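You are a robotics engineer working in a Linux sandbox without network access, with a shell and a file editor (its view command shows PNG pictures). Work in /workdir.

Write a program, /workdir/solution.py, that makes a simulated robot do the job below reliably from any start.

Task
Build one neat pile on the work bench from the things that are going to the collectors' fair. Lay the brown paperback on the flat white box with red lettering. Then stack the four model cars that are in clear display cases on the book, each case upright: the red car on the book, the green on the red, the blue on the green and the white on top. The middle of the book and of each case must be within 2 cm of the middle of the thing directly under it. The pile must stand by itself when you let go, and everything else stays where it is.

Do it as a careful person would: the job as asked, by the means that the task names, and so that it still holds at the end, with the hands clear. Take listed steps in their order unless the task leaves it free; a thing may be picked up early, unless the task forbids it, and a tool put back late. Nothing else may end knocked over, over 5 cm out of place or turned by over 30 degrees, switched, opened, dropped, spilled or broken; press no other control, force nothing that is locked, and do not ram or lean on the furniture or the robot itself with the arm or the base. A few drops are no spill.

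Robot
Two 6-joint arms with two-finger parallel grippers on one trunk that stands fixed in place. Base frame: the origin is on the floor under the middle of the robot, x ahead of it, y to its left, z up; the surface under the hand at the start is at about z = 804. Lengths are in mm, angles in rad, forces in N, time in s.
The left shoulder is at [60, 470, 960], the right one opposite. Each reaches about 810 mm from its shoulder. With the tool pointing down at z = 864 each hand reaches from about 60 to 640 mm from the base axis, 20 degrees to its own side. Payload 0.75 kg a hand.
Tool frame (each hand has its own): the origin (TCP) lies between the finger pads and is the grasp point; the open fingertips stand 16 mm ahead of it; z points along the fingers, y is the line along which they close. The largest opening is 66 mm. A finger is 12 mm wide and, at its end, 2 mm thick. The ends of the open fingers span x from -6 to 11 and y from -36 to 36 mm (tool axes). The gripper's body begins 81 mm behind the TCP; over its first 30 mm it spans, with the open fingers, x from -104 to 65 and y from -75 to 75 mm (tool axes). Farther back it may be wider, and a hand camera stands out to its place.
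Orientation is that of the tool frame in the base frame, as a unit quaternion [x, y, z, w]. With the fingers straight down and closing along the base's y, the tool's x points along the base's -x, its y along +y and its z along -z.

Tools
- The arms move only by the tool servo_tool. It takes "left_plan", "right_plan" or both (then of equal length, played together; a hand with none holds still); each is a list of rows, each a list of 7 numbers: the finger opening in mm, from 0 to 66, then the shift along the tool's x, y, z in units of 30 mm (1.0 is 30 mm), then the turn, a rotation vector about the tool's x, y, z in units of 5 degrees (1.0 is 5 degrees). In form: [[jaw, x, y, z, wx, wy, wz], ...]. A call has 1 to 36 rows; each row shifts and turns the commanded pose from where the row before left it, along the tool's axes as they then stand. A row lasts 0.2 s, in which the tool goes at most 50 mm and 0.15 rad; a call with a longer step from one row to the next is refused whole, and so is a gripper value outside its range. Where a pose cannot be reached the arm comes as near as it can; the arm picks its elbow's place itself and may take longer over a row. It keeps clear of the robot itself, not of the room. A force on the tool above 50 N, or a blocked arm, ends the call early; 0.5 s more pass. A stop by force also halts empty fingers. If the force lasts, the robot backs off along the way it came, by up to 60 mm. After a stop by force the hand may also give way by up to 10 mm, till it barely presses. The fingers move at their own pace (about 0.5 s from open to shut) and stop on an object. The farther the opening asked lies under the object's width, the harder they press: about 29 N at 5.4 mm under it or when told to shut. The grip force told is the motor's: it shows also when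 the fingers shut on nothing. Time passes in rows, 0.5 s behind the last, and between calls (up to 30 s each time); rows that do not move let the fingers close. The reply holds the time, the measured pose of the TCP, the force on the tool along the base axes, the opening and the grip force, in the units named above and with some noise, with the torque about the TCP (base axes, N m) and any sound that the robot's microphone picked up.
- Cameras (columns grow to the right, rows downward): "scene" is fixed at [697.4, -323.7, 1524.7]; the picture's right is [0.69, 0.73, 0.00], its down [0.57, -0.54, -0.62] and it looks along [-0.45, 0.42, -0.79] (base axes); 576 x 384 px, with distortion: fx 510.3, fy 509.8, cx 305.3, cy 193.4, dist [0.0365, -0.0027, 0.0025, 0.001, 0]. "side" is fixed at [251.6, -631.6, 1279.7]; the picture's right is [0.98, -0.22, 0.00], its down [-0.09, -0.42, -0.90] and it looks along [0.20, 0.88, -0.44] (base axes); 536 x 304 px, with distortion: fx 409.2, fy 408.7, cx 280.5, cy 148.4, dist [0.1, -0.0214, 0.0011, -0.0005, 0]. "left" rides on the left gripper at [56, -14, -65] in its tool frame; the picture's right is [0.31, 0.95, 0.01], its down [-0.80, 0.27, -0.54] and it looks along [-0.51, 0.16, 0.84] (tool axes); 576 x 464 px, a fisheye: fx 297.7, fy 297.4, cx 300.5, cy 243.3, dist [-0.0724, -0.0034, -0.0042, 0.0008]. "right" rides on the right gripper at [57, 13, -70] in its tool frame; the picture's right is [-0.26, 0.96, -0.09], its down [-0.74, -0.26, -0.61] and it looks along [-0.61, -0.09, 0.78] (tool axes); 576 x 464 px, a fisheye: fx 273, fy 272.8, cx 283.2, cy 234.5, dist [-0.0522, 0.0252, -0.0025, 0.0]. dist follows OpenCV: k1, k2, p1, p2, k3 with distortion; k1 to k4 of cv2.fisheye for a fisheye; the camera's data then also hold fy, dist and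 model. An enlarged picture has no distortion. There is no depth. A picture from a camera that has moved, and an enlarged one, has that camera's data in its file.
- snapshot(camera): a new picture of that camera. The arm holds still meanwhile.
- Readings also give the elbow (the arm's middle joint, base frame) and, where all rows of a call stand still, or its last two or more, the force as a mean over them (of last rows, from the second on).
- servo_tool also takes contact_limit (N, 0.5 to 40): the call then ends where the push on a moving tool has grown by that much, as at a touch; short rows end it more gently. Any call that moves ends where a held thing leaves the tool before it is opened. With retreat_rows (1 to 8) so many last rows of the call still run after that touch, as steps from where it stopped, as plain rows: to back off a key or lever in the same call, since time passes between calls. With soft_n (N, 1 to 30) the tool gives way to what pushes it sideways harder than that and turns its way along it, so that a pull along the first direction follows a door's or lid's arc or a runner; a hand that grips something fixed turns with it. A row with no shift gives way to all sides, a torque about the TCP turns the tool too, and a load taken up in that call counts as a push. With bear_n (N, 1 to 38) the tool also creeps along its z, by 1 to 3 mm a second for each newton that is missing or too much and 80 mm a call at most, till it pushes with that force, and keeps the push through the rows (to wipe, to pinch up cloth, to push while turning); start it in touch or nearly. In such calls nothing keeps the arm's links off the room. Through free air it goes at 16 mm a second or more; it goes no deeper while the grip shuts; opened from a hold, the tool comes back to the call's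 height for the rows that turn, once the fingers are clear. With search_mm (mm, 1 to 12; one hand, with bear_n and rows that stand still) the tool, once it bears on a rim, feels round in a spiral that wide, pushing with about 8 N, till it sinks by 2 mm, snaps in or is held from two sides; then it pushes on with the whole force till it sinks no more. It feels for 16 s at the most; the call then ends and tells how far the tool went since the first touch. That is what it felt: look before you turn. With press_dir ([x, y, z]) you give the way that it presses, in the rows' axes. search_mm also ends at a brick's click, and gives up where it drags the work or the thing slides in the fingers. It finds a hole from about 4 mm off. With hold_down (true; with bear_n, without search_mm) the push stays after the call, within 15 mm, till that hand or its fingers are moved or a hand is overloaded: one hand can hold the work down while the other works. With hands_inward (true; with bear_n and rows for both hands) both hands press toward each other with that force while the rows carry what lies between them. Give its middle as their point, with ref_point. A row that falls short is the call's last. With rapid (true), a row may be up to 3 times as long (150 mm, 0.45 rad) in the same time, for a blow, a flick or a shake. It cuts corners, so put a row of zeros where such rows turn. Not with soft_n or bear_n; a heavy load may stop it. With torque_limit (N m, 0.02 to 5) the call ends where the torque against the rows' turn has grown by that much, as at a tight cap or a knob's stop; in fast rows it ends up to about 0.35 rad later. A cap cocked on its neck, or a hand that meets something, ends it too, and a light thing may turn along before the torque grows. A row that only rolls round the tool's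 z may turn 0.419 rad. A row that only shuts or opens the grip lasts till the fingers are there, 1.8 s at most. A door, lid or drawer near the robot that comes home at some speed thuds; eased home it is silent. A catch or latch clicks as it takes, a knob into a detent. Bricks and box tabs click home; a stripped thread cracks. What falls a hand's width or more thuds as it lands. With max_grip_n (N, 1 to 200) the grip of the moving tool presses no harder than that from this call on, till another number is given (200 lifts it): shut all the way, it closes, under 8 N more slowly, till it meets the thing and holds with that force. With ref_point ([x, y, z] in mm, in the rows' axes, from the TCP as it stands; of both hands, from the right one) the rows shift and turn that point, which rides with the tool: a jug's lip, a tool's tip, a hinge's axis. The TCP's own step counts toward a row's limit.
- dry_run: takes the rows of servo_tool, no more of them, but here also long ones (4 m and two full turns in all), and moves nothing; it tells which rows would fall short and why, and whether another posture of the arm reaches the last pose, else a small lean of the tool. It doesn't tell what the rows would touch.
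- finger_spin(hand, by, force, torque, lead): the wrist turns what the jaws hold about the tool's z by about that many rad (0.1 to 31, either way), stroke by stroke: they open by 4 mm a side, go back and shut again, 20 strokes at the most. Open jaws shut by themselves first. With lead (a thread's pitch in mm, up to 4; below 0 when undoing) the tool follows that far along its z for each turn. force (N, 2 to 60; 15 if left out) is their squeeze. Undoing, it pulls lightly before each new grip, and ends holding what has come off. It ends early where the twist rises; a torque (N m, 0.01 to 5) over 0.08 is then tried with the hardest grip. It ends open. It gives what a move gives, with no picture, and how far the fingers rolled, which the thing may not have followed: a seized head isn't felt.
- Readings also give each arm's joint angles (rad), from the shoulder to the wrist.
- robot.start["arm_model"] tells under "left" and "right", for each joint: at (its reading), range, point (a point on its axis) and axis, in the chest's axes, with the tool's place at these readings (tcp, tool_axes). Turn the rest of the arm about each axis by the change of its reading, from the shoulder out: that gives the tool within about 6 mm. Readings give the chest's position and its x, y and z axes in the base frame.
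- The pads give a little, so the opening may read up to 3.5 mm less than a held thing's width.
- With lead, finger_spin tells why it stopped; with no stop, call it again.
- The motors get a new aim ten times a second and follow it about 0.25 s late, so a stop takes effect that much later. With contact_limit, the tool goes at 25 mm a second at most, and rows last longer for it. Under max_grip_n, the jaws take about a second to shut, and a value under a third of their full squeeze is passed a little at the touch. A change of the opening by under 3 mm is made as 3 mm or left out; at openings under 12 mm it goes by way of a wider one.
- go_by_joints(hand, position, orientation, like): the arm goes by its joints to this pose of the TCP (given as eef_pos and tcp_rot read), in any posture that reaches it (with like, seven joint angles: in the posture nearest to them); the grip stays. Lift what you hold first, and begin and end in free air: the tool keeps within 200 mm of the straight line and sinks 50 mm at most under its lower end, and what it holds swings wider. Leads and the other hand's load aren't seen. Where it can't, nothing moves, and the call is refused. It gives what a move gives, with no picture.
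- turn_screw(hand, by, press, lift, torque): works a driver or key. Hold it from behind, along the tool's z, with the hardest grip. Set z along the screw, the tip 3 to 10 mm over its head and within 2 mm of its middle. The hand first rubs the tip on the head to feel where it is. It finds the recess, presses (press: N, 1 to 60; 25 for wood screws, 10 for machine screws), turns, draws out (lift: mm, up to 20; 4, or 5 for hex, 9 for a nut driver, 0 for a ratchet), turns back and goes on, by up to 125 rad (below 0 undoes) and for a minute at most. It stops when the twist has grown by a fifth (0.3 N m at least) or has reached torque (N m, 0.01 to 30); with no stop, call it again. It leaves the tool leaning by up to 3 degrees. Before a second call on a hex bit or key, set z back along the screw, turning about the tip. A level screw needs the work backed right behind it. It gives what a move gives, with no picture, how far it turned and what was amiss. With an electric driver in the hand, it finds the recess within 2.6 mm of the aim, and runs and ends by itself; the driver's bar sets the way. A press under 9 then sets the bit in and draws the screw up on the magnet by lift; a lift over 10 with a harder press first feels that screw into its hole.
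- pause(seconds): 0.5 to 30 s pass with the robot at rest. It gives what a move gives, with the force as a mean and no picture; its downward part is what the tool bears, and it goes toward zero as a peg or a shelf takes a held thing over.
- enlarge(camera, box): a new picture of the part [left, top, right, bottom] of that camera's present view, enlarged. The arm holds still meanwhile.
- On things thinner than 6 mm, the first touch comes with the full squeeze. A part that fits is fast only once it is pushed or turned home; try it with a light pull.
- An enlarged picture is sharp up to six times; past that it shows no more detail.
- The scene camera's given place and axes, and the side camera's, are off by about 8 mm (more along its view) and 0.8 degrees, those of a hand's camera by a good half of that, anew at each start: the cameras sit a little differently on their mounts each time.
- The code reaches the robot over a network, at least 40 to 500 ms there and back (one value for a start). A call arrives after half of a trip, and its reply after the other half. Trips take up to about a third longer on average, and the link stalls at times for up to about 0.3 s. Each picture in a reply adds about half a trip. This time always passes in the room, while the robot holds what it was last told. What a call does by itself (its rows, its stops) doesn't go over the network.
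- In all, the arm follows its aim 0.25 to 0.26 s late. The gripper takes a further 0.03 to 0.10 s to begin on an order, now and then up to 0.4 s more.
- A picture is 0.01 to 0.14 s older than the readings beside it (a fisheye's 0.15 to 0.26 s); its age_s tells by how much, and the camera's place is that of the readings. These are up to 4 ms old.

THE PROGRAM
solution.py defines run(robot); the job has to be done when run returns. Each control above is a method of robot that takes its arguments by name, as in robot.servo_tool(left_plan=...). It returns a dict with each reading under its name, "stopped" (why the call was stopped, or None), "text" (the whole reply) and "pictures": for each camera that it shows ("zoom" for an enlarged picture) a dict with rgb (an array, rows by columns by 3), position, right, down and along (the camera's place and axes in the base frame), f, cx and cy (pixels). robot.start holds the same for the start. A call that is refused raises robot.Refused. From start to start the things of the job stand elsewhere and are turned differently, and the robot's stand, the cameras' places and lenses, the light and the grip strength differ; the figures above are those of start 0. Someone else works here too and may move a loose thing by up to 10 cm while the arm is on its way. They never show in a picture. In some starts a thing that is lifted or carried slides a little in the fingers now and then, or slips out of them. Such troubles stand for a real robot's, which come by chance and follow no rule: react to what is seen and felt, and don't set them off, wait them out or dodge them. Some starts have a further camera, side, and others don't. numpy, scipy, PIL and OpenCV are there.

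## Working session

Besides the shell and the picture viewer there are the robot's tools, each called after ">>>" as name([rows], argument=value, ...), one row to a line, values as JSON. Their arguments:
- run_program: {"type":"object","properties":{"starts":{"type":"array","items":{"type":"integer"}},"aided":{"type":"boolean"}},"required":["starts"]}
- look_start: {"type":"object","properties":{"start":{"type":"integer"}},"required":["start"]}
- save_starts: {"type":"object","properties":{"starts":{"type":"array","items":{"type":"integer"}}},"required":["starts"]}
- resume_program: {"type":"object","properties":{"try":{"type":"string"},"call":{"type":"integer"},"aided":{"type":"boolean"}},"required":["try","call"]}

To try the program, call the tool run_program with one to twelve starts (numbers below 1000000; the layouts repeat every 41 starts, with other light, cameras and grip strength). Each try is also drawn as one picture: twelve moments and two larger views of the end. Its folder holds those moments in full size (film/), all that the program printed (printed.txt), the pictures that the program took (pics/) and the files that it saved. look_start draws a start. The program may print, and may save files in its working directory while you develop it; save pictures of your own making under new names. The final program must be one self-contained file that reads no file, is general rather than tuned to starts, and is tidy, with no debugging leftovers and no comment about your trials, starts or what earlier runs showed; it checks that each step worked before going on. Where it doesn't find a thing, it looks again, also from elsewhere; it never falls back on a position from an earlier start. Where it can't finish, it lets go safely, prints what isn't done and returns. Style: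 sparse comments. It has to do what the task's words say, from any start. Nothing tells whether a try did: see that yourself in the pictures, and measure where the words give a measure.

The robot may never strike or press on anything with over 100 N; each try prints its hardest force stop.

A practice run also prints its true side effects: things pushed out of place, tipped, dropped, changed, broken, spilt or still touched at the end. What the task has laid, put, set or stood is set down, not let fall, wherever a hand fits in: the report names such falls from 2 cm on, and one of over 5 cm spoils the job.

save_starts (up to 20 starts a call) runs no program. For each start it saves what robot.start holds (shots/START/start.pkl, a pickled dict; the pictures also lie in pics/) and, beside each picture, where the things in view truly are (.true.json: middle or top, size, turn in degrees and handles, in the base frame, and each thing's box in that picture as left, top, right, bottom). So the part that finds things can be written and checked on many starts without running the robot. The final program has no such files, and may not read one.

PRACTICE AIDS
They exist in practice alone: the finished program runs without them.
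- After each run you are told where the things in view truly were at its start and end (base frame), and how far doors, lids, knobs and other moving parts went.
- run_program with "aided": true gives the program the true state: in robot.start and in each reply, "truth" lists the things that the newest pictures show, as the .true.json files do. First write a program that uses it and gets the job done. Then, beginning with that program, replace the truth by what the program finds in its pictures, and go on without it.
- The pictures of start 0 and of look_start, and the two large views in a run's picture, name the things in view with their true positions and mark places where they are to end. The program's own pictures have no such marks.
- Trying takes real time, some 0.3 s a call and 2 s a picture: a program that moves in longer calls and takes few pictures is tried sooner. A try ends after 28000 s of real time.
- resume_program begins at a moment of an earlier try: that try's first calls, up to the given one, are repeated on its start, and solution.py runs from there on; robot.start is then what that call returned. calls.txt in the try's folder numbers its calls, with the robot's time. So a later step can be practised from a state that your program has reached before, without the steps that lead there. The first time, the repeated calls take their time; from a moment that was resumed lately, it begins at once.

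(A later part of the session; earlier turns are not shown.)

View /workdir/view/a.png

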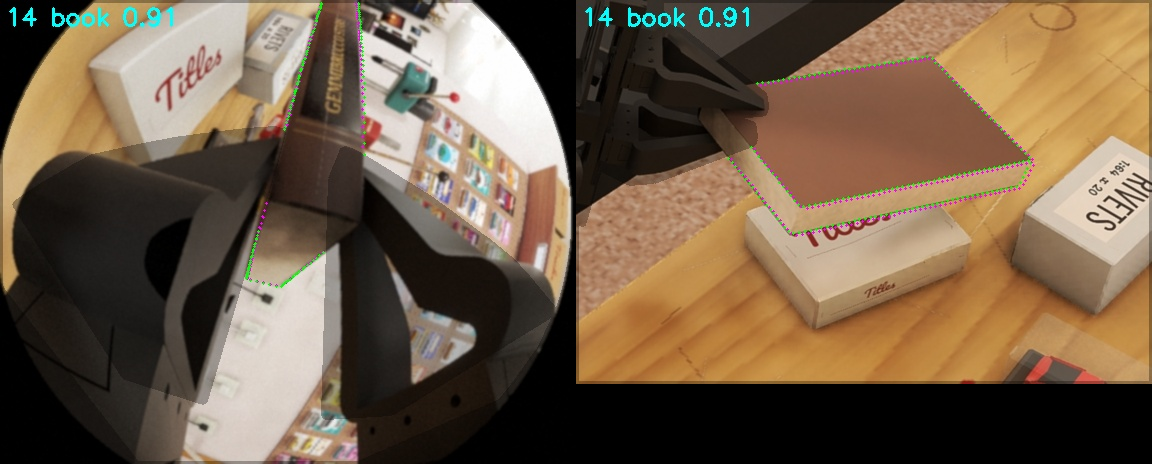

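```bash
cd /workdir && wc -l src/*.py && cat src/i_job.py
```

```text
   131 src/a_geom.py
   242 src/b_view.py
    66 src/c_edges.py
   303 src/d_arm.py
   335 src/e_things.py
   188 src/f_world.py
   467 src/g_plan.py
   118 src/h_eyes.py
   400 src/i_job.py
  2250 total
# ---------------------------------------------------------------- the job

MOST_STEPS, MOST_TROUBLES = 70, 12


class Job:
    def __init__(self, robot):
        self.arms = [Arm(robot, hand) for hand in HANDS]
        self.eyes = Eyes(robot, self.arms)
        self.world, self.stale, self.errand, self.turn = None, False, None, 0.0
        self.moves, self.regrips, self.planless = collections.Counter(), 0, 0

    @property
    def things(self):
        return self.world.things

    def travel(self, arm, posture):
        if np.abs(arm.joints - posture).max() < 0.05:
            return
        route = joint_route(self.world, arm, arm.joints, posture)
        if route is None:
            raise Retry(f"no free way for the {arm.hand} arm")
        arm.offset, arm.way_out = arm.calibrated.copy(), []
        for q in route:
            for part in np.linspace(arm.joints, q, int(np.abs(q - arm.joints).max() / 1.1) + 2)[1:]:
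                arm.swing(part)

    def park(self, *but):
        for arm in self.arms:
            if arm not in but and not arm.held:
                self.travel(arm, posture_at(arm, *PARK))

    def first_survey(self):
        views = self.eyes.first_survey()
        bench = Bench(views, self.eyes.map)
        self.world = World(bench, find_things(views, bench, {}), views, [])

    def survey(self, twist):
        """Looks at the whole bench again, with the hands turned by twist and high enough to clear the pile."""
        self.park()
        views = self.eyes.scene_tiles()
        busy = [point for arm in self.arms if arm.held for point in (*arm.chain(arm.joints)[2], self.things[arm.held[0]].centre)]
        for arm in self.arms:
            for x, y, z, lean, roll in SURVEY if not arm.held else ():
                for rise in range(0, 161, 40):
                    q = posture_at(arm, x - rise / 4, y, z + rise, lean, roll + twist)
                    if (q is not None and all(np.linalg.norm((arm.chain(q)[0][:3, 3] - point)[:2]) > 330 for point in busy)
                            and self.world.gap(arm.chain(q)[0], hand_points(OPEN)) > 45 and joint_route(self.world, arm, arm.joints, q)):
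                        self.travel(arm, q)
                        views.append(self.eyes.look(arm))
                        break
            self.park()
        held = {arm.held[0]: self.things[arm.held[0]] for arm in self.arms if arm.held}
        found = find_things(views, self.world.bench, self.things)
        if held:
            self.things.update({**found, **held})
        else:
            self.world = World(self.world.bench, found, views, self.world.failed_grasps)
        dbg("survey", *[f"{n} {t.centre}" for n, t in self.things.items()])  # dbg

    def shown(self, name, views):
        return sum(len(self.things[name].outline(view, self.things.values()).points) for view in views) >= 40

    def see(self, name, views, spread, settled=False):
        """Updates the thing's pose if the views show enough of it; a settled thing keeps its pose unless they are clear."""
        old, others = self.things[name], list(self.things.values())
        if not self.shown(name, views):
            return old
        thing, share = track(old, views, spread, others)
        dbg_see(self, thing, views, share)  # dbg
        if evidence(thing, share, views, self.world.bench.level) < (0.3 if settled else 0.45):
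            raise Retry(f"the {name} is not where it should be")
        self.things[name] = old if settled and share < 0.7 else thing
        return self.things[name]

    def see_from(self, arm, name, spread):
        """Sees the thing from the hand alone if that picture is clear, or else together with the scene camera."""
        views = [self.eyes.look(arm)]
        with contextlib.suppress(Retry):
            if self.shown(name, views):
                return self.see(name, views, spread)
        return self.see(name, views + self.eyes.close_up(self.things[name]), spread)

    def holds(self, arm):
        name, grip = arm.held
        return -5 < arm.width - 2 * self.things[name].half[np.argmax(np.abs(grip[:3, 1]))] < 6

    def check_hold(self, arm):
        """Brings the held thing's pose up to date, after feeling that it is still between the fingers."""
        name, grip = arm.held
        if not self.holds(arm):
            raise Retry(f"the {name} is not properly held")
        self.things[name] = self.things[name].at(arm.pose @ inverse(grip))
        return self.things[name]

    def see_held(self, arm, views):
        """Finds how the thing now sits in the fingers."""
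        for _ in range(3):
            thing, tool = self.check_hold(arm), arm.pose
            rock = 1 + 15 * abs(tool[2, 1])
            turns = tool[:3, :3] * np.array([rock, 8, rock] if thing.cased else [3, 8, 2]) * DEG
            swings = np.cross(turns.T, thing.centre - apply(tool, TIP)).T
            with contextlib.suppress(Retry):
                seen = self.see(thing.name, views, np.block([[tool[:3, :3] * [7, 1, 7], swings], [np.zeros((3, 3)), turns]]))
                arm.held = thing.name, inverse(seen.pose) @ tool
            if np.abs(self.things[thing.name].corners - thing.corners).max() < 6:
                break

    def feel_to(self, arm, goal, free):
        """Goes to the goal, past the free length in stages, and no farther than a stage that the hand falls short of."""
        start = arm.pose
        way = goal[:3, 3] - start[:3, 3]
        length = np.linalg.norm(way)
        arm.move(between(start, goal, free / length), 6)
        arm.retrim()
        for share in np.linspace(free / length, 1, int((length - free) / 21) + 2)[1:]:
            stage = between(start, goal, share)
            arm.move(stage, 6)
            dbg("feel", difference(arm.pose, stage)[:3])  # dbg
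            if difference(arm.pose, stage)[:3] @ way / length > 7:
                raise Retry("the fingers met something")

    def approach(self, plan, tilting=False):
        """Brings the hand to the ready pose, following the thing by sight; returns the way's poses as they are now."""
        arm, thing = plan.arm, plan.way_in.thing
        poses = inverse(thing.pose) @ np.array(plan.way_in.poses)
        self.travel(arm, plan.posture)
        thing = self.see(thing.name, [self.eyes.look(arm)] + self.eyes.close_up(thing), spread_of(4, 0.3 + tilting, tilting, 3))
        arm.jaw, arm.way_out = plan.way_in.jaw, [arm.pose]
        high, low = (apply(thing.pose @ pose, hand_points(arm.jaw)[:, :3])[:, 2].min() - thing.top for pose in poses[:2])
        for share in [(high - 8) / (high - low), 1] if low < 0 and high > 25 else [1]:
            arm.move(thing.pose @ between(*poses[:2], share), 13, 2.5)
            thing = self.see_from(arm, thing.name, spread_of(3, 0.3 + 2.5 * tilting, tilting, 2))
            if np.abs(thing.corners - plan.way_in.thing.corners).max() > 12:
                raise Retry(f"the {thing.name} has moved")
        arm.move(thing.pose @ poses[1], 6, 1.3)
        return thing.pose @ poses

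    def pick(self, plan):
        arm, name = plan.arm, plan.way_in.thing.name
        hover, ready, inside, shut, raised = self.approach(plan, tilting=name == "book")
        thing = self.things[name]
        arm.way_out = [ready, hover]
        self.feel_to(arm, inside, 11)
        self.see(name, [self.eyes.look(arm)], spread_of(3, 1, 0.5, 2), settled=True)
        if thing.cased:
            if np.linalg.norm(difference(arm.pose, self.things[name].pose @ plan.grip)[:3]) > 2.5:
                arm.move(self.things[name].pose @ plan.grip, 6, 2.5)
            arm.grip(0)
            arm.held = name, inverse(self.things[name].pose) @ arm.pose
            self.check_hold(arm)
        else:
            arm.follow([between(inside, shut, t) for t in np.linspace(0.1, 1, 8)], np.linspace(60, 10, 8))
            arm.grip(0)
            arm.held = name, plan.grip
        dbg("grip", arm.width)  # dbg
        self.errand = plan._replace(way_in=plan.way_in._replace(poses=[hover, ready, inside, shut, raised]))
        self.lift(arm, raised)
        dbg("lifted", arm.width)  # dbg
        self.see_held(arm, [self.eyes.look(arm)] + self.eyes.close_up(self.check_hold(arm)))

    def lift(self, arm, raised):
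        """An arm that is stretched far may rise only for a higher aim, or not at all."""
        arm.way_out = [raised]
        with contextlib.suppress(Retry):
            for extra in (0, 25):
                arm.move(shifted(raised, extra * UP), 9)
                dbg("raised", raised[2, 3] - arm.pose[2, 3])  # dbg
                if arm.pose[2, 3] > raised[2, 3] - 20:
                    return
        arm.lifts_within[self.check_hold(arm).cased] = arm.stretch(arm.pose) - 30
        self.put_back(arm)
        raise Retry(f"the {arm.hand} arm does not rise")

    def push(self, plan):
        arm = plan.arm
        hover, ready, end, out, away = self.approach(plan)
        book = self.things["book"]
        arm.way_out = [ready, hover]
        self.feel_to(arm, end, 7)
        book = self.things["book"] = book.at(shifted(book.pose, plan.way_down.thing.centre - plan.way_in.thing.centre))
        arm.way_out = [out, away]
        self.leave([arm], book, self.things["box"])

    def clasp(self, plans):
        """Carries the book onto the box by two opposite corners, one in each hand."""
        for plan in plans:
            hover, ready, _ = self.approach(plan)
            plan.arm.way_out = [ready, hover]
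        book, box = self.things["book"], self.things["box"]
        for plan in plans:
            self.feel_to(plan.arm, book.pose @ shifted(plan.grip, np.sign(plan.grip[:3, 2]) * [-2, -2, 0]), 4)
        both = Clasp(self.arms, [plan.grip for plan in plans])
        height = (plans[0].way_down.poses[0] @ inverse(plans[0].grip))[2, 3]
        _, raised, over, goal = clasp_path(book, plans[0].way_down.thing.pose, height)
        way_back = [book.pose]
        try:
            both.squeeze(10)
            for pose, step in ((raised, 7), (over, 12)):
                both.check_hold()
                both.move(pose, step)
                way_back.insert(0, pose)
            self.things["book"], offsets = book.at(both.pose), [arm.offset.copy() for arm in self.arms]
            views = [self.eyes.look(arm) for arm in self.arms] + self.eyes.close_up(book.at(over), box)
            self.arms[0].offset, self.arms[1].offset = offsets
            book = self.see("book", views, spread_of(3, 3, 3, 2))
            box = self.see("box", [view for view in views if view.located], spread_of(3, 0.3, 0, 2), settled=True)
            goal = resting_on(book, box, yaw_of(goal))
            both.move(nudged(both.pose, difference(book.pose, shifted(goal, -3 * UP)) * [1, 1, 1, 0, 0, 1]), 4)
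        except Retry:
            for pose in way_back:
                both.move(pose, 8)
            raise
        finally:
            for arm, grip in zip(self.arms, both.grips):
                out = shifted(arm.pose, 6 * UP + both.pose[:3, :3] @ (np.sign(grip[:3, 2]) * [-8, -8, 0]))
                arm.way_out = [out, shifted(out, 70 * UP)]
            both.squeeze(0)
        self.things["book"] = book.at(goal)
        self.leave(self.arms, book.at(goal), box)

    def leave(self, arms, thing, support):
        """Takes the hands away from the thing and sees where it and its support now are."""
        self.stale = not thing.cased and np.linalg.norm(thing.centre - self.errand.way_in.thing.centre) > 45
        views = []
        for arm in arms:
            if not thing.cased:
                arm.move(arm.way_out.pop(0), 7)
                views.append(self.eyes.look(arm))
            arm.withdraw()
        views += [self.eyes.look(arm) for arm in arms] + self.eyes.close_up(thing, support or thing)
        self.see(thing.name, views, spread_of(5, 1.5, 0.5, 4))
        if support:
            self.see(support.name, views, spread_of(3, 0.3, 0, 2), settled=True)

    def carry(self, arm, legs):
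        poses = through([arm.pose] + legs, 2)
        steps = np.linspace(0, 1, int(len(poses) / 7) + 3)[1:]
        arm.follow([poses[int(round(t * (len(poses) - 1)))] for t in steps * steps * (3 - 2 * steps)])

    def places_for(self, thing, grip):
        """(goals, support) for the held thing, from the planned place down to any that will do.
        A case that has tilted in the fingers goes back, to be taken anew."""
        planned, count = self.errand.way_down.thing, pile_count(self.things)
        if thing.cased and self.regrips < 3 and abs(difference(self.errand.grip, grip)[3:] @ grip[:3, 1]) > 9 * DEG:
            self.regrips += 1
            yield [(0, self.errand.way_in.thing.pose)], None
        if planned.bottom < self.world.bench.level + 10:
            yield [(0, planned.pose)], None
        elif count >= PILE.index(thing.name):
            support = self.things[PILE[PILE.index(thing.name) - 1]]
            yaw = yaw_of(support.pose) + self.turn
            yield [(0, resting_on(thing, support, yaw))], support
            yield pile_goals(self.world, self.arms, thing, support), support
            yield [(abs(turn), resting_on(thing, support, yaw + turn * DEG)) for turn in (-21, -14, -7, 7, 14, 21)], support
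        if thing.cased:
            yield bench_goals(self.world, self.arms, thing), None

    def deliver(self, arm):
        thing, world = self.check_hold(arm), self.world.having(slack=1)
        for goals, support in self.places_for(thing, arm.held[1]):
            for way in all_ways_down(world, [arm], thing, arm.held[1], goals, support):
                legs = route_down(world, arm, arm.joints, arm.held[1], way, 30) or route_down(world, arm, arm.joints, arm.held[1], way)
                if legs:
                    start, arm.way_out = arm.pose, []
                    self.carry(arm, legs)
                    arm.way_out = legs[::-1] + [start]
                    return self.set_down(arm, way, support)
        self.put_back(arm)
        raise Retry(f"there is no place for the {thing.name}")

    def let_go(self, arm, shut, released, way_out):
        """Opens the hand. Round the book it sinks meanwhile, so that the lower finger lets it down;
        where that finger catches on the support, it draws back a little."""
        thing, arm.held, arm.way_out = self.things[arm.held[0]], None, way_out
        if thing.cased:
            return arm.grip(OPEN)
        arm.follow([between(shut, released, t) for t in np.linspace(0.1, 1, 10)], np.linspace(26, OPEN, 10))
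        back = -6 * unit(released[:3, 2] * [1, 1, 0])
        for _ in range(2):
            dbg("sunk", arm.pose[2, 3] - released[2, 3])  # dbg
            if arm.pose[2, 3] > released[2, 3] + 9:
                released = shifted(released, back)
                arm.move(shifted(arm.pose, back + 3 * UP), 3)
                arm.move(released, 4)
        return arm.move(released, 4, 1.5)

    def put_back(self, arm):
        thing = self.things[arm.held[0]] = self.errand.way_in.thing
        slid = thing.centre - (thing.pose @ self.errand.grip @ inverse(arm.held[1]))[:3, 3]
        hover, ready, inside, shut, raised = (shifted(pose, slid * [1, 1, thing.cased]) for pose in self.errand.way_in.poses)
        if np.linalg.norm(difference(arm.pose, raised)[:2]) > 12:
            arm.move(raised, 12)
        arm.move(shut, 6)
        self.let_go(arm, shut, inside, [ready, hover])

    def set_down(self, arm, way, support):
        name, goal = way.thing.name, way.thing.pose
        if not nearly_placed(self.world, self.errand.way_in.thing):
            arm.offset = arm.calibrated.copy()
            views = self.eyes.close_up(support or way.thing, self.check_hold(arm))
            landmark = name == "book" and self.see("box", views, spread_of(7, 0.3, 0, 4), settled=True)
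            views.insert(0, self.eyes.look(arm, landmark, [self.check_hold(arm)]))
            self.see_held(arm, views)
            if support:
                support = self.see(support.name, views, spread_of(3, 0.5, 0, 2), settled=True)
                goal = resting_on(way.thing, support, yaw_of(goal))
        ways = all_ways_down(self.world.having(slack=2), [arm], way.thing, arm.held[1], [(0, goal)], support)
        ways = [way for way in ways if arm.trace(arm.joints, through([arm.pose] + way.poses[1:4]))]
        if not ways:
            raise Retry(f"the {name} cannot be set down as it sits in the fingers")
        _, down, released, out, away = ways[0].poses
        arm.retrim()
        arm.move(shifted(down, 10 * UP), 8, 1.5)
        arm.move(shifted(down, -3 * UP), 3)
        dbg("down", difference(down, arm.pose)[:3])  # dbg
        self.let_go(arm, down, released, [out, away])
        self.things[name] = ways[0].thing
        self.leave([arm], ways[0].thing, support)

    def back_off(self):
        """After trouble, takes the hands out into the open, with whatever they still hold."""
        for arm, _ in itertools.product(self.arms, range(3)):
            with contextlib.suppress(Retry):
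                if arm.held and not self.holds(arm):
                    arm.held = None
                if not arm.held and arm.jaw < 15:
                    arm.grip(OPEN)
                arm.withdraw()

    def step(self):
        """Does the next thing that has to be done; returns whether the pile is finished."""
        missing = [name for name in PILE if name not in self.things]
        if missing:
            raise Retry("not found: " + ", ".join(missing))
        for arm in self.arms:
            if arm.held:
                self.deliver(arm)
                return False
        if pile_count(self.things) == len(PILE):
            self.park()
            views = self.eyes.close_up(*self.things.values())
            for name in PILE[1:]:
                self.see(name, views, spread_of(2, 0.5, 0, 2), settled=True)
            return pile_count(self.things) == len(PILE)
        plan = self.errand = next_plan(self.world.having(slack=min(self.planless / 2, 1)), self.arms, self.moves)
        dbg_plan(plan, self)  # dbg
        self.planless = 0 if plan else self.planless + 1
        if plan is None:
            raise Retry(f"no way to move the {PILE[pile_count(self.things)]}")
        self.moves["centring" if nearly_placed(self.world, plan.way_in.thing) else plan.way_in.thing.name] += 1
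        self.park(*(self.arms if plan.partner else [plan.arm]))
        if plan.partner:
            self.clasp([plan, plan.partner])
        elif plan.grip is None:
            self.push(plan)
        else:
            self.turn = yaw_of(plan.way_down.thing.pose) - yaw_of(self.things[PILE[pile_count(self.things) - 1]].pose)
            self.pick(plan)
        return False

    def work(self):
        """Returns None once the pile stands, or else the trouble that ended the work."""
        self.first_survey()
        troubles = []
        for _ in range(MOST_STEPS):
            try:
                if self.stale:
                    self.survey((0, 25, -25)[len(troubles) % 3])
                self.stale = False
                if self.step():
                    return None
            except Retry as trouble:
                dbg("RETRY", trouble)  # dbg
                print(trouble)  # dbg
                if self.errand and self.errand.grip is not None and not self.stale:
                    self.world.failed_grasps.append(self.errand.way_in.thing.pose @ self.errand.grip)
                troubles, self.stale = troubles + [str(trouble)], True
                self.back_off()
                if len(troubles) >= MOST_TROUBLES or troubles[-4:] == troubles[-1:] * 4:
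                    return troubles[-1]
        return "too many steps"

    def finish(self):
        """Leaves the hands empty and away from the bench."""
        for arm in self.arms:
            with contextlib.suppress(Retry):
                if arm.held:
                    self.put_back(arm)
        self.back_off()
        with contextlib.suppress(Retry):
            self.park()


def run(robot):
    job = Job(robot)
    trouble = job.work()
    job.finish()
    if trouble:
        print(f"Not done ({trouble}). Not on the pile:", ", ".join(PILE[max(pile_count(job.things), 1):]))
```

```bash
cd /workdir && cat src/g_plan.py
```

```text
# ---------------------------------------------------------------- planning

LEANS = (0, 15, 28, 39, 49, 58)
CLASP_JAW, CLASP_HEADINGS = 52.0, (45, 135, -45, -135, 24, 156, -24, -156)

# A way in runs through hover, ready, inside, shut and lifted; a way down through above, down, released, out and away.
Way = collections.namedtuple("Way", "cost poses jaw thing")
Plan = collections.namedtuple("Plan", "cost arm grip posture way_in way_down partner", defaults=[None])


def backed(pose, distance):
    return shifted(pose, -distance * pose[:3, 2])


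def cost_of(plan):
    return plan.cost if plan else np.inf


def footprint(book):
    return apply(book.pose, lattice(book.half * [1, 1, 0], 12) + 4 * UP)


def tightness(gap):
    return np.inf if gap < 0 else max(0.0, 1 - gap / 10) ** 2 * 6


def strain(arm, thing, pose):
    stretch = arm.stretch(pose)
    excess = (stretch - 720) / 25 if thing.cased else (stretch - 660) / 15
    return max(0, excess) ** 2 + 60 * (stretch > arm.lifts_within[thing.cased])


def behind_edge(book, points, way):
    """How far the points have come since they crossed the book's edge, going that way (the book's axes)."""
    return np.min((book.half + np.sign(way) * points)[..., :2] / np.maximum(np.abs(way[:2]), 1e-6), -1)


def grips_of(thing, depths=(22, 28, 35, 43)):
    """(cost, the shut hand's pose in the thing's axes): a case by its long sides, the book by its covers."""
    grips = []
    if thing.cased:
        for lean, heading, roll, along, depth in itertools.product(LEANS, (0, np.pi), (0, np.pi), (0, -14, 14, -28, 28), (31, 20)):
            rot = tool_rot(heading, lean * DEG, roll)
            grip = frame(rot, (along, 0, thing.half[2] - depth) - rot @ (TIP - 4 * UP))
            cost = (lean / 35) ** 2 + (along / 12) ** 2 + 5 * (depth < 25)
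            grips += [(cost, grip)] if lean or not roll else []
            for tilt in (7, -7, 13, -13) if lean > 20 and depth > 25 else ():
                grips.append((cost + 3 + (tilt / 7) ** 2, turned_about(grip, 8 * UP, np.array([tilt * DEG, 0, 0]))))
        return grips
    for heading, aside, depth, roll in itertools.product(np.arange(0, 360, 15) * DEG, range(-36, 37, 12), depths, (-1, 1)):
        way, foot = rz(heading)[:, 0], rz(heading)[:, 1] * aside
        entry = behind_edge(thing, foot, way)
        tips, rot = foot + (depth - entry) * way, tool_rot(heading, np.pi / 2, roll * np.pi / 2)
        inside, twist = np.min((thing.half - np.abs(tips))[:2]), np.cross(tips, thing.pose[2, :3])[2]
        if inside > 0.7 * depths[0] and depth > entry * depths[0] / 91:
            cost = (aside / 12) ** 2 + (max(0, 1.6 * depths[0] - inside) / 6) ** 2 + (twist / 12) ** 2
            grips.append((cost, frame(rot, tips - rot @ TIP)))
    return grips


def opened(book, grip, tilt, gap):
    """The open hand, tilted down, with its lower finger just under the book where the grip holds it;
    and the same hand drawn out from under the book."""
    way, upper = unit(grip[:3, 2] * [1, 1, 0]), np.sign(grip[2, 1])
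    rot = tool_rot(np.arctan2(way[1], way[0]), np.pi / 2 - tilt, upper * np.pi / 2)
    pose = frame(rot, apply(grip, TIP) - 20 * (1 - np.cos(tilt)) * way - rot @ (TIP - [0, upper * OPEN / 2, 0]))
    sides = np.linspace(*finger_sections(OPEN, -upper)[:2, :2], 29)
    finger = apply(pose, np.r_[np.linspace(*sides[0], 7), sides.reshape(-1, 3)])
    under = finger[np.all(np.abs(finger[:, :2]) < book.half[:2] + 2, 1) | (np.arange(len(finger)) < 7)]
    pose = shifted(pose, -(under[:, 2].max() + book.half[2] + gap) * UP)
    draw = behind_edge(book, under, way).max() + 16
    return book.pose @ pose, book.pose @ shifted(pose, draw * (np.tan(tilt / 3) * UP - way))


def nearly_placed(world, thing):
    return thing.name == "book" and offset_on(thing, world.things["box"]) < 42


def lifted(world, thing, pose):
    height = max(50, world.bench.level + CLUTTER_HEIGHT + 15 - thing.bottom)
    return shifted(pose, (5 if nearly_placed(world, thing) else height) * UP)


def ways_to_case(world, arms, case, grip):
    grasp, costs = case.pose @ grip, {}
    ready = shifted(grasp, (case.top + 16 + OPEN / 2 * abs(grasp[2, 1]) - apply(grasp, TIP)[2]) * UP)
    if not any(arm.postures(grasp) and arm.postures(ready) for arm in arms):
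        return []
    for jaw in (OPEN, 61.0, 57.0) if abs(grip[2, 1]) < 0.01 else (OPEN,):
        points = hand_points(jaw)
        firm, loose = world.gap(grasp, points, CARS), world.gap(grasp, points, [case.name])
        if firm > 0 and loose > -9:
            ends = world.gap(grasp, points[points[:, 2] > 15], [case.name])
            costs[jaw] = tightness(2 * firm) + tightness(ends + 2.5) * 2 + max(0, -loose) + (OPEN - jaw) / 4
        if loose > 6:
            break
    poses = [backed(ready, 50), ready, grasp, grasp, lifted(world, case, grasp)]
    return [Way(costs[jaw], poses, jaw, case) for jaw in sorted(costs, key=costs.get)[:1]]


def ways_in(world, arms, thing, grip):
    if thing.cased:
        return ways_to_case(world, arms, thing, grip)
    grasp, ways = thing.pose @ grip, []
    for tilt in (6, 12, 18, 25, 32, 39):
        inside, ready = opened(thing, grip, tilt * DEG, 5)
        if any(arm.postures(inside) and arm.postures(ready) for arm in arms):
            hover = shifted(ready, 90 * UP - 20 * unit(ready[:3, 2] * [1, 1, 0]))
            gap = world.gap([inside, between(inside, ready, 0.5), ready, between(ready, hover, 0.4)], hand_points(OPEN), ["book"])
            shut = pivoted(thing, grip, min(0.6 * tilt + 4, 22) * DEG, thing)
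            gap = min(gap, world.gap(shut, hand_points(22.0), ["book"]))
            cost = tightness(gap + 2) + (tilt / 20) ** 2 + world.doubt(apply(grasp, TIP)) / 5
            ways.append(Way(cost, [hover, ready, inside, shut, lifted(world, thing, shut)], OPEN, thing))
            if gap > 8:
                break
    return ways


def far_side(thing, tool):
    """The outward normal of the thing's side that the tool points to."""
    return max((s * thing.pose[:3, i] for i in (0, 1) for s in (1, -1)), key=lambda v: v @ tool[:3, 2])


def pivoted(book, grip, angle, support):
    """The hand that holds its side of the book raised, while the far side rests on the support's edge."""
    outward, normal = far_side(support, book.pose @ grip), book.pose[:3, 2]
    reach = min(((thing.corners - book.centre) @ outward).max() for thing in (support, book))
    return turned_about(book.pose @ grip, book.centre + reach * outward - book.half[2] * normal, angle * np.cross(normal, outward))


def ways_down(world, arms, thing, grip, support):
    """Ways to set the thing down where its pose says. The book's far side lands first, and its held side overhangs."""
    if thing.cased:
        down = thing.pose @ grip
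        out = backed(down, min(75, (thing.top + 12 - apply(down, TIP)[2]) / max(0.1, -down[2, 2])))
        if not any(arm.postures(down) and arm.postures(shifted(down, 28 * UP)) for arm in arms):
            return []
        cost = tightness(2 * world.gap([down, out], hand_points(OPEN), [thing.name]))
        return [Way(cost + extra, [shifted(down, height * UP), down, down, out, shifted(backed(out, 30), 10 * UP)], OPEN, thing)
                for extra, height in ((0, 46), (1.5, 28))]
    ways, beneath = [], ["book", support.name]
    tips = apply(thing.pose @ grip, TIP + np.outer((-6, 6), (1, 0, 0))) * [1, 1, 0]
    for offset in range(0, 31, 2):
        book = thing.at(shifted(thing.pose, -offset * far_side(support, thing.pose @ grip)))
        if support.distance(tips + book.centre - thing.centre + support.centre[2] * UP).min() > 4.5:
            break
    else:
        return []
    options = []
    for slope in (12, 14.5, 17, 20):
        down = pivoted(book, grip, slope * DEG, support)
        if any(arm.postures(down) for arm in arms) and not (options and options[-1][0] > 4):
            options.append((world.gap(down, hand_points(22.0), beneath), slope, down))
    if not options:
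        return []
    room, slope, down = max(options)
    room = min(room, world.clearance(footprint(book), beneath).min() - 3)
    cost = ((slope - 12) / 4) ** 2 + (offset / 12) ** 2 + 3 * (offset > 17) + world.doubt(footprint(book)) / 8
    for tilt in (19, 25, 31, 37) if room > 0 else ():
        released, out = opened(book, grip, tilt * DEG, 5.5)
        away = shifted(out, 90 * UP - 20 * unit(out[:3, 2] * [1, 1, 0]))
        gap = world.gap([between(down, released, 0.8), released, out, between(out, away, 0.4)], hand_points(OPEN), beneath)
        if world.gap(released, hand_points(OPEN), ["book"]) > 0:
            poses = [shifted(down, 55 * UP), down, released, out, away]
            hand = np.concatenate([apply(pose, hand_points(OPEN)[:, :3]) for pose in poses[1:4]])
            doubt = world.doubt(hand[hand[:, 2] < world.bench.level + CLUTTER_HEIGHT])
            ways.append(Way(cost + tightness(min(gap, room)) + (tilt / 25) ** 2 + doubt / 3, poses, OPEN, book))
        if gap > 8:
            break
    return sorted(ways, key=lambda way: way.cost)[:3]


def route_down(world, arm, q, grip, way, sag=0):
    """The legs that carry the thing to the start of the way down, if the arm can go on from there."""
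    world, start = world.having(without=[way.thing.name]), arm.chain(q)[0]
    if np.linalg.norm(difference(start, way.poses[1]) * [1, 1, 1, 60, 60, 200]) < 50:
        return end_posture(world, arm, q, [start] + way.poses[1:]) is not None and [start]
    if all(end_posture(world, arm, p, way.poses) is None for p in arm.postures(way.poses[0]) if p[4] * q[4] > 0):
        return None
    points = np.r_[hand_points(50.0 if way.thing.cased else 22.0), load_points(way.thing, grip, 8, sag)]
    return carry_route(world, arm, q, way.poses[0], points)


def all_ways_down(world, arms, thing, grip, goals, support):
    ways = (way._replace(cost=way.cost + extra) for extra, pose in goals for way in ways_down(world, arms, thing.at(pose), grip, support))
    return sorted((way for way in ways if way.cost < np.inf), key=lambda way: way.cost)


def plan_transfer(world, arms, thing, goals, support=None, grips=None):
    """The cheapest plan to take the thing to one of the goals, which are (cost, pose); None if there is none."""
    least, best = min((extra for extra, _ in goals), default=np.inf), None
    for cost, grip in sorted(grips_of(thing) if grips is None else grips, key=lambda g: g[0]):
        cost += 8 * sum(np.linalg.norm(difference(thing.pose @ grip, pose) * [1, 1, 1, 60, 60, 60]) < 25 for pose in world.failed_grasps)
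        budget = (best.cost - 1 if best else 1e3) - cost
        entries = [way for way in ways_in(world, arms, thing, grip) if way.cost + least < budget] if least < budget else []
        wanted = [goal for goal in goals if any(goal[0] + way.cost < budget for way in entries)]
        pairs = itertools.product(entries, all_ways_down(world, arms, thing, grip, wanted, support))
        for way_in, way_down in sorted(pairs, key=lambda pair: pair[0].cost + pair[1].cost):
            for slack, arm in itertools.product((0, 0.7), arms):
                total = cost + way_in.cost + way_down.cost + 4 * slack + strain(arm, thing, way_in.poses[-1])
                room = world.having(slack=max(slack, world.slack))
                for posture in arm.postures(way_in.poses[0]) if total < cost_of(best) else ():
                    q = end_posture(room, arm, posture, way_in.poses) if arm.postures(way_down.poses[0]) else None
                    if q is not None and route_down(room, arm, q, grip, way_down):
                        best = Plan(total, arm, grip, posture, way_in, way_down)
    return best


def plan_push(world, arms, book, shift, support=None):
    """The cheapest plan to slide the flat book with both fingertips, square to one of its sides; None if there is none."""
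    way, best, beneath = unit(shift), None, ["book"] + ([support.name] if support else [])
    room = [world.clearance(footprint(book) + step, beneath).min() for step in np.linspace(0 * shift, shift, 16)]
    if min(room) < min(room[0] - 1.5, 3):
        return None
    for lean, roll, jaw in itertools.product((35, 55, 15, -5, -25), (0, np.pi), (OPEN, 40.0, 20.0)):
        rot = tool_rot(np.arctan2(way[1], way[0]), lean * DEG, roll)
        touch = frame(rot, book.centre - rot @ TIP)
        points = apply(touch, hand_points(jaw)[:, :3])
        touch = shifted(touch, ((book.corners @ way).min() - (points[points[:, 2] < book.top + 2] @ way).max()) * way)
        ready, end, out = (shifted(touch, step) for step in (-12 * way, shift, shift - 12 * way))
        poses = [shifted(ready, 80 * UP), ready, end, out, shifted(out, 80 * UP)]
        cost = tightness(2 * world.gap(through(poses), hand_points(jaw), ["book"])) + ((lean - 35) / 40) ** 2 + (OPEN - jaw) / 15 + roll
        for arm in arms:
            for posture in arm.postures(poses[0]) if cost < cost_of(best) else ():
                if end_posture(world, arm, posture, poses) is not None:
                    best = Plan(cost, arm, None, posture, Way(cost, poses, jaw, book), Way(0, [], jaw, book.at(shifted(book.pose, shift))))
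    return best


def plan_clasp_side(world, arm, book, way, path):
    """One hand's part in carrying the book along the path: it faces that way (the book's axes),
    with a corner of the book wedged between its pads."""
    best, gate = None, np.sign(way) * (CLASP_JAW / 2 * np.abs(way[[1, 0, 2]]) - book.half)
    for lean, roll in itertools.product((30, 18, 41, 52), (0, np.pi)):
        rot = tool_rot(np.arctan2(way[1], way[0]), lean * DEG, roll)
        touch = frame(rot, gate + UP - rot @ (TIP + [6 if roll else -6, 0, 0]))
        ready, out = (pose @ shifted(touch, 8 * UP - 10 * np.sign(way)) for pose in (path[0], path[-1]))
        poses = [shifted(ready, 70 * UP), ready, *(np.array(path[:1] + through(path)) @ touch), out, shifted(out, 70 * UP)]
        spare = arm.reach - max(map(arm.span, poses[2:-2]))
        if (lean < 25 and not roll) or spare < 16 or not (arm.postures(ready) and arm.postures(out)):
            continue
        cost = ((lean - 30) / 20) ** 2 + (max(0, 45 - spare) / 12) ** 2
        cost += tightness(2 * world.gap(through(poses), hand_points(CLASP_JAW), ["book"]))
        for slack, posture in itertools.product((0, 0.7), arm.postures(poses[0])):
            total, room = cost + 4 * slack, world.having(slack=max(slack, world.slack))
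            if total < cost_of(best) and end_posture(room, arm, posture, poses) is not None:
                best = Plan(total, arm, touch, posture, Way(0, poses[:3], CLASP_JAW, book), Way(0, [path[2] @ touch, *poses[-3:]], OPEN, book.at(path[-1])))
    return best


def clasp_path(book, goal, height):
    """Up to the height, across and down again."""
    return [book.pose, *(shifted(pose, (height - pose[2, 3]) * UP) for pose in (book.pose, goal)), goal]


def plan_clasp(world, arms, book, goals, support):
    """The cheapest plan to carry the book between both hands' fingertips; None if there is none."""
    best = None
    points = load_points(book, np.eye(4), 12)
    for lift, heading, (extra, goal) in itertools.product((30, 52, 85), CLASP_HEADINGS, goals):
        way, path = rz(heading * DEG)[:, 0], clasp_path(book, goal, goal[2, 3] + lift)
        room = world.clearance(footprint(book.at(goal)), ["book", support.name]).min() - 3
        cost = extra + 25 * (not book.level) + 9 * (heading % 45 > 0) + (lift - 30) / 10 + tightness(room)
        if max(book.pose[1, :3] @ way, goal[1, :3] @ way) > -0.3 or cost >= cost_of(best):
            continue
        left = world.gap(through(path[1:3]), points, ["book"]) > 0 and plan_clasp_side(world, arms[0], book, way, path)
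        right = left and plan_clasp_side(world, arms[1], book, -way, path)
        if right and cost + left.cost + right.cost < cost_of(best):
            best = left._replace(cost=cost + left.cost + right.cost, partner=right)
    return best


# ---------------------------------------------------------------- what to do next

def resting_on(thing, support, yaw):
    return frame(rz(yaw), (*support.centre[:2], support.centre[2] + support.half[2] + thing.half[2]))


def offset_on(thing, support):
    """How far the thing's middle is from the support's; infinite unless it lies flat on it."""
    miss = thing.centre - resting_on(thing, support, 0)[:3, 3]
    return np.hypot(*miss[:2]) if thing.level and abs(miss[2]) < 8 else np.inf


def pile_count(things):
    """How many things of the pile, from the box up, are in their places."""
    for count, name in enumerate(PILE):
        if name not in things or (count and offset_on(things[name], things[PILE[count - 1]]) > 16.5):
            return count
    return len(PILE)


def reach_table(arms, poses, spare=12):
    """For each pose of a case: at which of the leans each arm's wrist gets to it, from one end or the other."""
    poses, leans, table = np.reshape(poses, (-1, 4, 4)), np.outer((1, -1), LEANS).ravel() * DEG, []
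    for arm in arms:
        wrists = (arm.links[2] + 12) * np.c_[np.sin(leans), 0 * leans, np.cos(leans)] + 25 * UP
        span = np.linalg.norm(wrists @ poses[:, :3, :3].transpose(0, 2, 1) + poses[:, None, :3, 3] - arm.shoulder, axis=2)
        table.append(((span > 230) & (span < arm.reach - spare)).reshape(len(poses), 2, -1).any(1))
    return np.concatenate(table, 1)


def pile_goals(world, arms, thing, support):
    """Poses on the support, the neatest cheapest. The lowest case sets the way that all of them face."""
    goals = []
    for turn in range(0, 360, 30):
        pose = resting_on(thing, support, yaw_of(support.pose) + turn * DEG)
        cost = (25 if support.cased else 5) * (turn % 180 > 0) + 9 * (turn % 90 > 0)
        for level, name in enumerate(CARS[1:] if thing.name == CARS[0] else (), 1):
            there = reach_table(arms, shifted(pose, 2 * level * thing.half[2] * UP))
            here = reach_table(arms, world.things[name].pose) if name in world.things else there
            cost += 30 * (not there.any()) + 2 * (not (here & there).any())
        goals.append((cost, pose))
    least = min(cost for cost, _ in goals)
    return [(cost - least, pose) for cost, pose in goals]


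def bench_goals(world, arms, case, keep_clear=None, onward=None, book=None):
    """Free places on the bench for the case: away from the points of keep_clear, such that it can go on
    to the pose onward, and in the open with the book lying there."""
    level = world.bench.level
    poses = np.array([frame(rz(yaw * DEG), (x, y, level + case.half[2]))
                      for x, y, yaw in itertools.product(range(270, 560, 28), range(-364, 365, 28), range(0, 180, 45))])
    points = lattice(case.half * [1, 1, 0], 26) @ poses[:, :3, :3].transpose(0, 2, 1) + poses[:, None, :3, 3] + 6 * UP
    free = (world.clearance(points, [case.name]).min(1) > 28) & (world.bench.inset(points).min(1) > 15)
    if "box" in world.things:
        free &= np.linalg.norm((points - world.things["box"].centre)[..., :2], axis=2).min(1) > 135
    if keep_clear is not None:
        free &= cKDTree(keep_clear).query(points)[0].min(1) > 45
    table = reach_table(arms, poses)
    free &= (table & reach_table(arms, case.pose, -25)).any(1) | (not case.level)
    if onward is not None:
        free &= (table & reach_table(arms, onward)).any(1)
    if book is not None:
        free &= in_the_open(arms, book, poses, 10)
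    poses, goals = poses[free], []
    cost = np.linalg.norm(poses[:, :3, 3] - case.centre, axis=1) / 150 - table[free].mean(1) * 4
    for i in np.argsort(cost):
        if len(goals) < 16 and all(np.abs(poses[i] - pose)[:2] @ [40, 40, 0, 1] @ [1, 1] > 70 for _, pose in goals):
            goals += [(cost[i] - cost.min(), poses[i] @ frame(rz(turn))) for turn in (0, np.pi)]
    return goals


def swept(plans):
    """Points of the hand and of the things where the plans bring them."""
    points = []
    for plan in plans + [plan.partner for plan in plans if plan.partner]:
        start, end = plan.way_in.thing, plan.way_down.thing
        points += [apply(pose, hand_points(OPEN)[::2, :3]) for pose in plan.way_in.poses + plan.way_down.poses]
        points += [end.at(pose).surface for pose in (through([start.pose, end.pose]) if plan.grip is None else [end.pose])]
    return np.concatenate(points)


def plans_for_book(world, arms, book, box):
    """The steps that bring the book onto the box; one that lies on the bench may have to be slid into the open first."""
    goals = pile_goals(world, arms, book, box)
    on_bench = book.level and book.bottom < world.bench.level + 8
    plan = not on_bench and plan_transfer(world, arms, book, goals, box)
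    if plan:
        return [plan if plan.cost < 60 else plan_clasp(world, arms, book, goals, box) or plan]
    routes = [[]]
    for pushes in routes:
        moved = pushes[-1].way_down.thing if pushes else book
        plan = plan_clasp(world.having(moved), arms, moved, goals, box)
        if plan:
            return pushes + [plan]
        for length, axis in itertools.product((25, -25, 60, -60, 110, -110, 170, -170), (0, 1)) if on_bench and len(pushes) < 2 else ():
            shift = length * book.pose[:3, axis] * [1, 1, 0]
            if abs(unit(shift) @ (moved.centre - book.centre)) < 10 and world.bench.inset(moved.centre + shift) > 30:
                push = plan_push(world.having(moved), arms, moved, shift)
                routes += [pushes + [push]] if push else []
    return []


def plans_to_pile(world, arms, thing, support):
    """The steps that bring the thing onto the support, with everything else left where it is."""
    if not thing.cased:
        return plans_for_book(world, arms, thing, support)
    goals = pile_goals(world, arms, thing, support)
    direct = plan_transfer(world, arms, thing, goals, support)
    if not direct or direct.way_down.cost > 12:
        spots = bench_goals(world, arms, thing, onward=min(goals, key=lambda goal: goal[0])[1])
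        for _ in range(3):
            first = plan_transfer(world, arms, thing, spots)
            if not first:
                break
            moved = first.way_down.thing
            second = plan_transfer(world.having(moved), arms, moved, goals, support)
            if second and (not direct or second.cost + 6 < direct.cost):
                return [first, second]
            spots = [spot for spot in spots if np.linalg.norm(spot[1][:3, 3] - moved.centre) > 1]
    return [direct] if direct else []


def plan_centring(world, arms, book, box):
    """Brings the book to the middle of the box: held by its very edge if possible, since a push may drag the box along."""
    goal = resting_on(book, box, yaw_of(book.pose))
    grips = [(cost, grip) for cost, grip in grips_of(book, (12, 16, 22))
             if box.distance(apply(goal @ grip, TIP) * [1, 1, 0] + box.centre[2] * UP) > -3]
    miss = (box.centre - book.centre) @ book.pose[:3, :2]
    plan = plan_transfer(world, arms, book, [(0, goal)], box, grips)
    if plan and offset_on(plan.way_down.thing, box) < offset_on(book, box) - 4:
        return plan
    shifts = [miss[i] * book.pose[:3, i] * [1, 1, 0] for i in np.argsort(-np.abs(miss)) if abs(miss[i]) > 6.5]
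    pushes = (plan_push(world, arms, book, shift, box) for shift in shifts if offset_on(book, box) > 14.5)
    return next(filter(None, pushes), None)


def in_the_open(arms, book, poses, spare=0):
    """Whether a case there is far from the book and can be taken from above."""
    steep = reach_table(arms, poses, 12 + spare).reshape(-1, 2, len(LEANS))[..., :3].any((1, 2))
    return steep & (book.distance(poses[..., :3, 3]) > 130 + spare)


def hemmed_in(world, arms, book):
    """The cases that could hardly be taken any more with the book there and the pile grown on it."""
    world, below = world.having(book), book
    for case in [world.things[name] for name in CARS]:
        if not in_the_open(arms, book, case.pose):
            plan = plan_transfer(world, arms, case, bench_goals(world, arms, case))
            if not plan or plan.cost - plan.way_down.cost > 8:
                yield case
        below = case.at(resting_on(case, below, yaw_of(book.pose)))
        world = world.having(below)


def plan_clearing(world, arms, thing, support, loose, cost):
    """A plan that moves one of the loose cases out of the way, if the thing then gets onto the support for less than cost."""
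    easier = plans_to_pile(world.having(without=loose), arms, thing, support)
    if not easier:
        return None
    points = swept(easier)
    rooms = sorted((world.things[name].distance(points).min(), name) for name in loose)
    blockers = [world.things[name] for room, name in rooms if room < 12]
    for case in blockers if max(plan.cost for plan in easier) + 3 * len(blockers) < cost else ():
        plan = plan_transfer(world, arms, case, bench_goals(world, arms, case, points))
        if plan and plan.cost < cost - 4:
            return plan
    return None


def next_plan(world, arms, moves):
    """The next step, or None. moves counts how often each thing was moved, so that no detour is made over and over."""
    things, count = world.things, pile_count(world.things)
    book, box = things["book"], things["box"]
    strays = [things[name] for name in PILE[max(count + 1, 2):] if things[name].bottom > world.bench.level + 10]
    if strays:
        case = max(strays, key=lambda thing: thing.top)
        return plan_transfer(world, arms, case, bench_goals(world, arms, case))
    if count < 3 and moves["centring"] < 3 and nearly_placed(world, book) and offset_on(book, box) > 11:
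        plan = plan_centring(world, arms, book, box)
        if plan:
            return plan
    thing, support = things[PILE[count]], things[PILE[count - 1]]
    plans = plans_to_pile(world, arms, thing, support)
    cost = max(plan.cost for plan in plans) if plans else np.inf
    loose = [name for name in PILE[count + 1:]
             if book.distance(things[name].surface).min() > 4 and moves[name] < (2 if plans else 5)]
    plan = cost > 12 and plan_clearing(world, arms, thing, support, loose, cost)
    if plans and thing is book and not plan:
        laid = plans[-1].way_down.thing
        for case in hemmed_in(world, arms, laid):
            if case.name in loose and not plan:
                plan = plan_transfer(world, arms, case, bench_goals(world, arms, case, swept(plans), book=laid))
    return plan or next(iter(plans), None)
```

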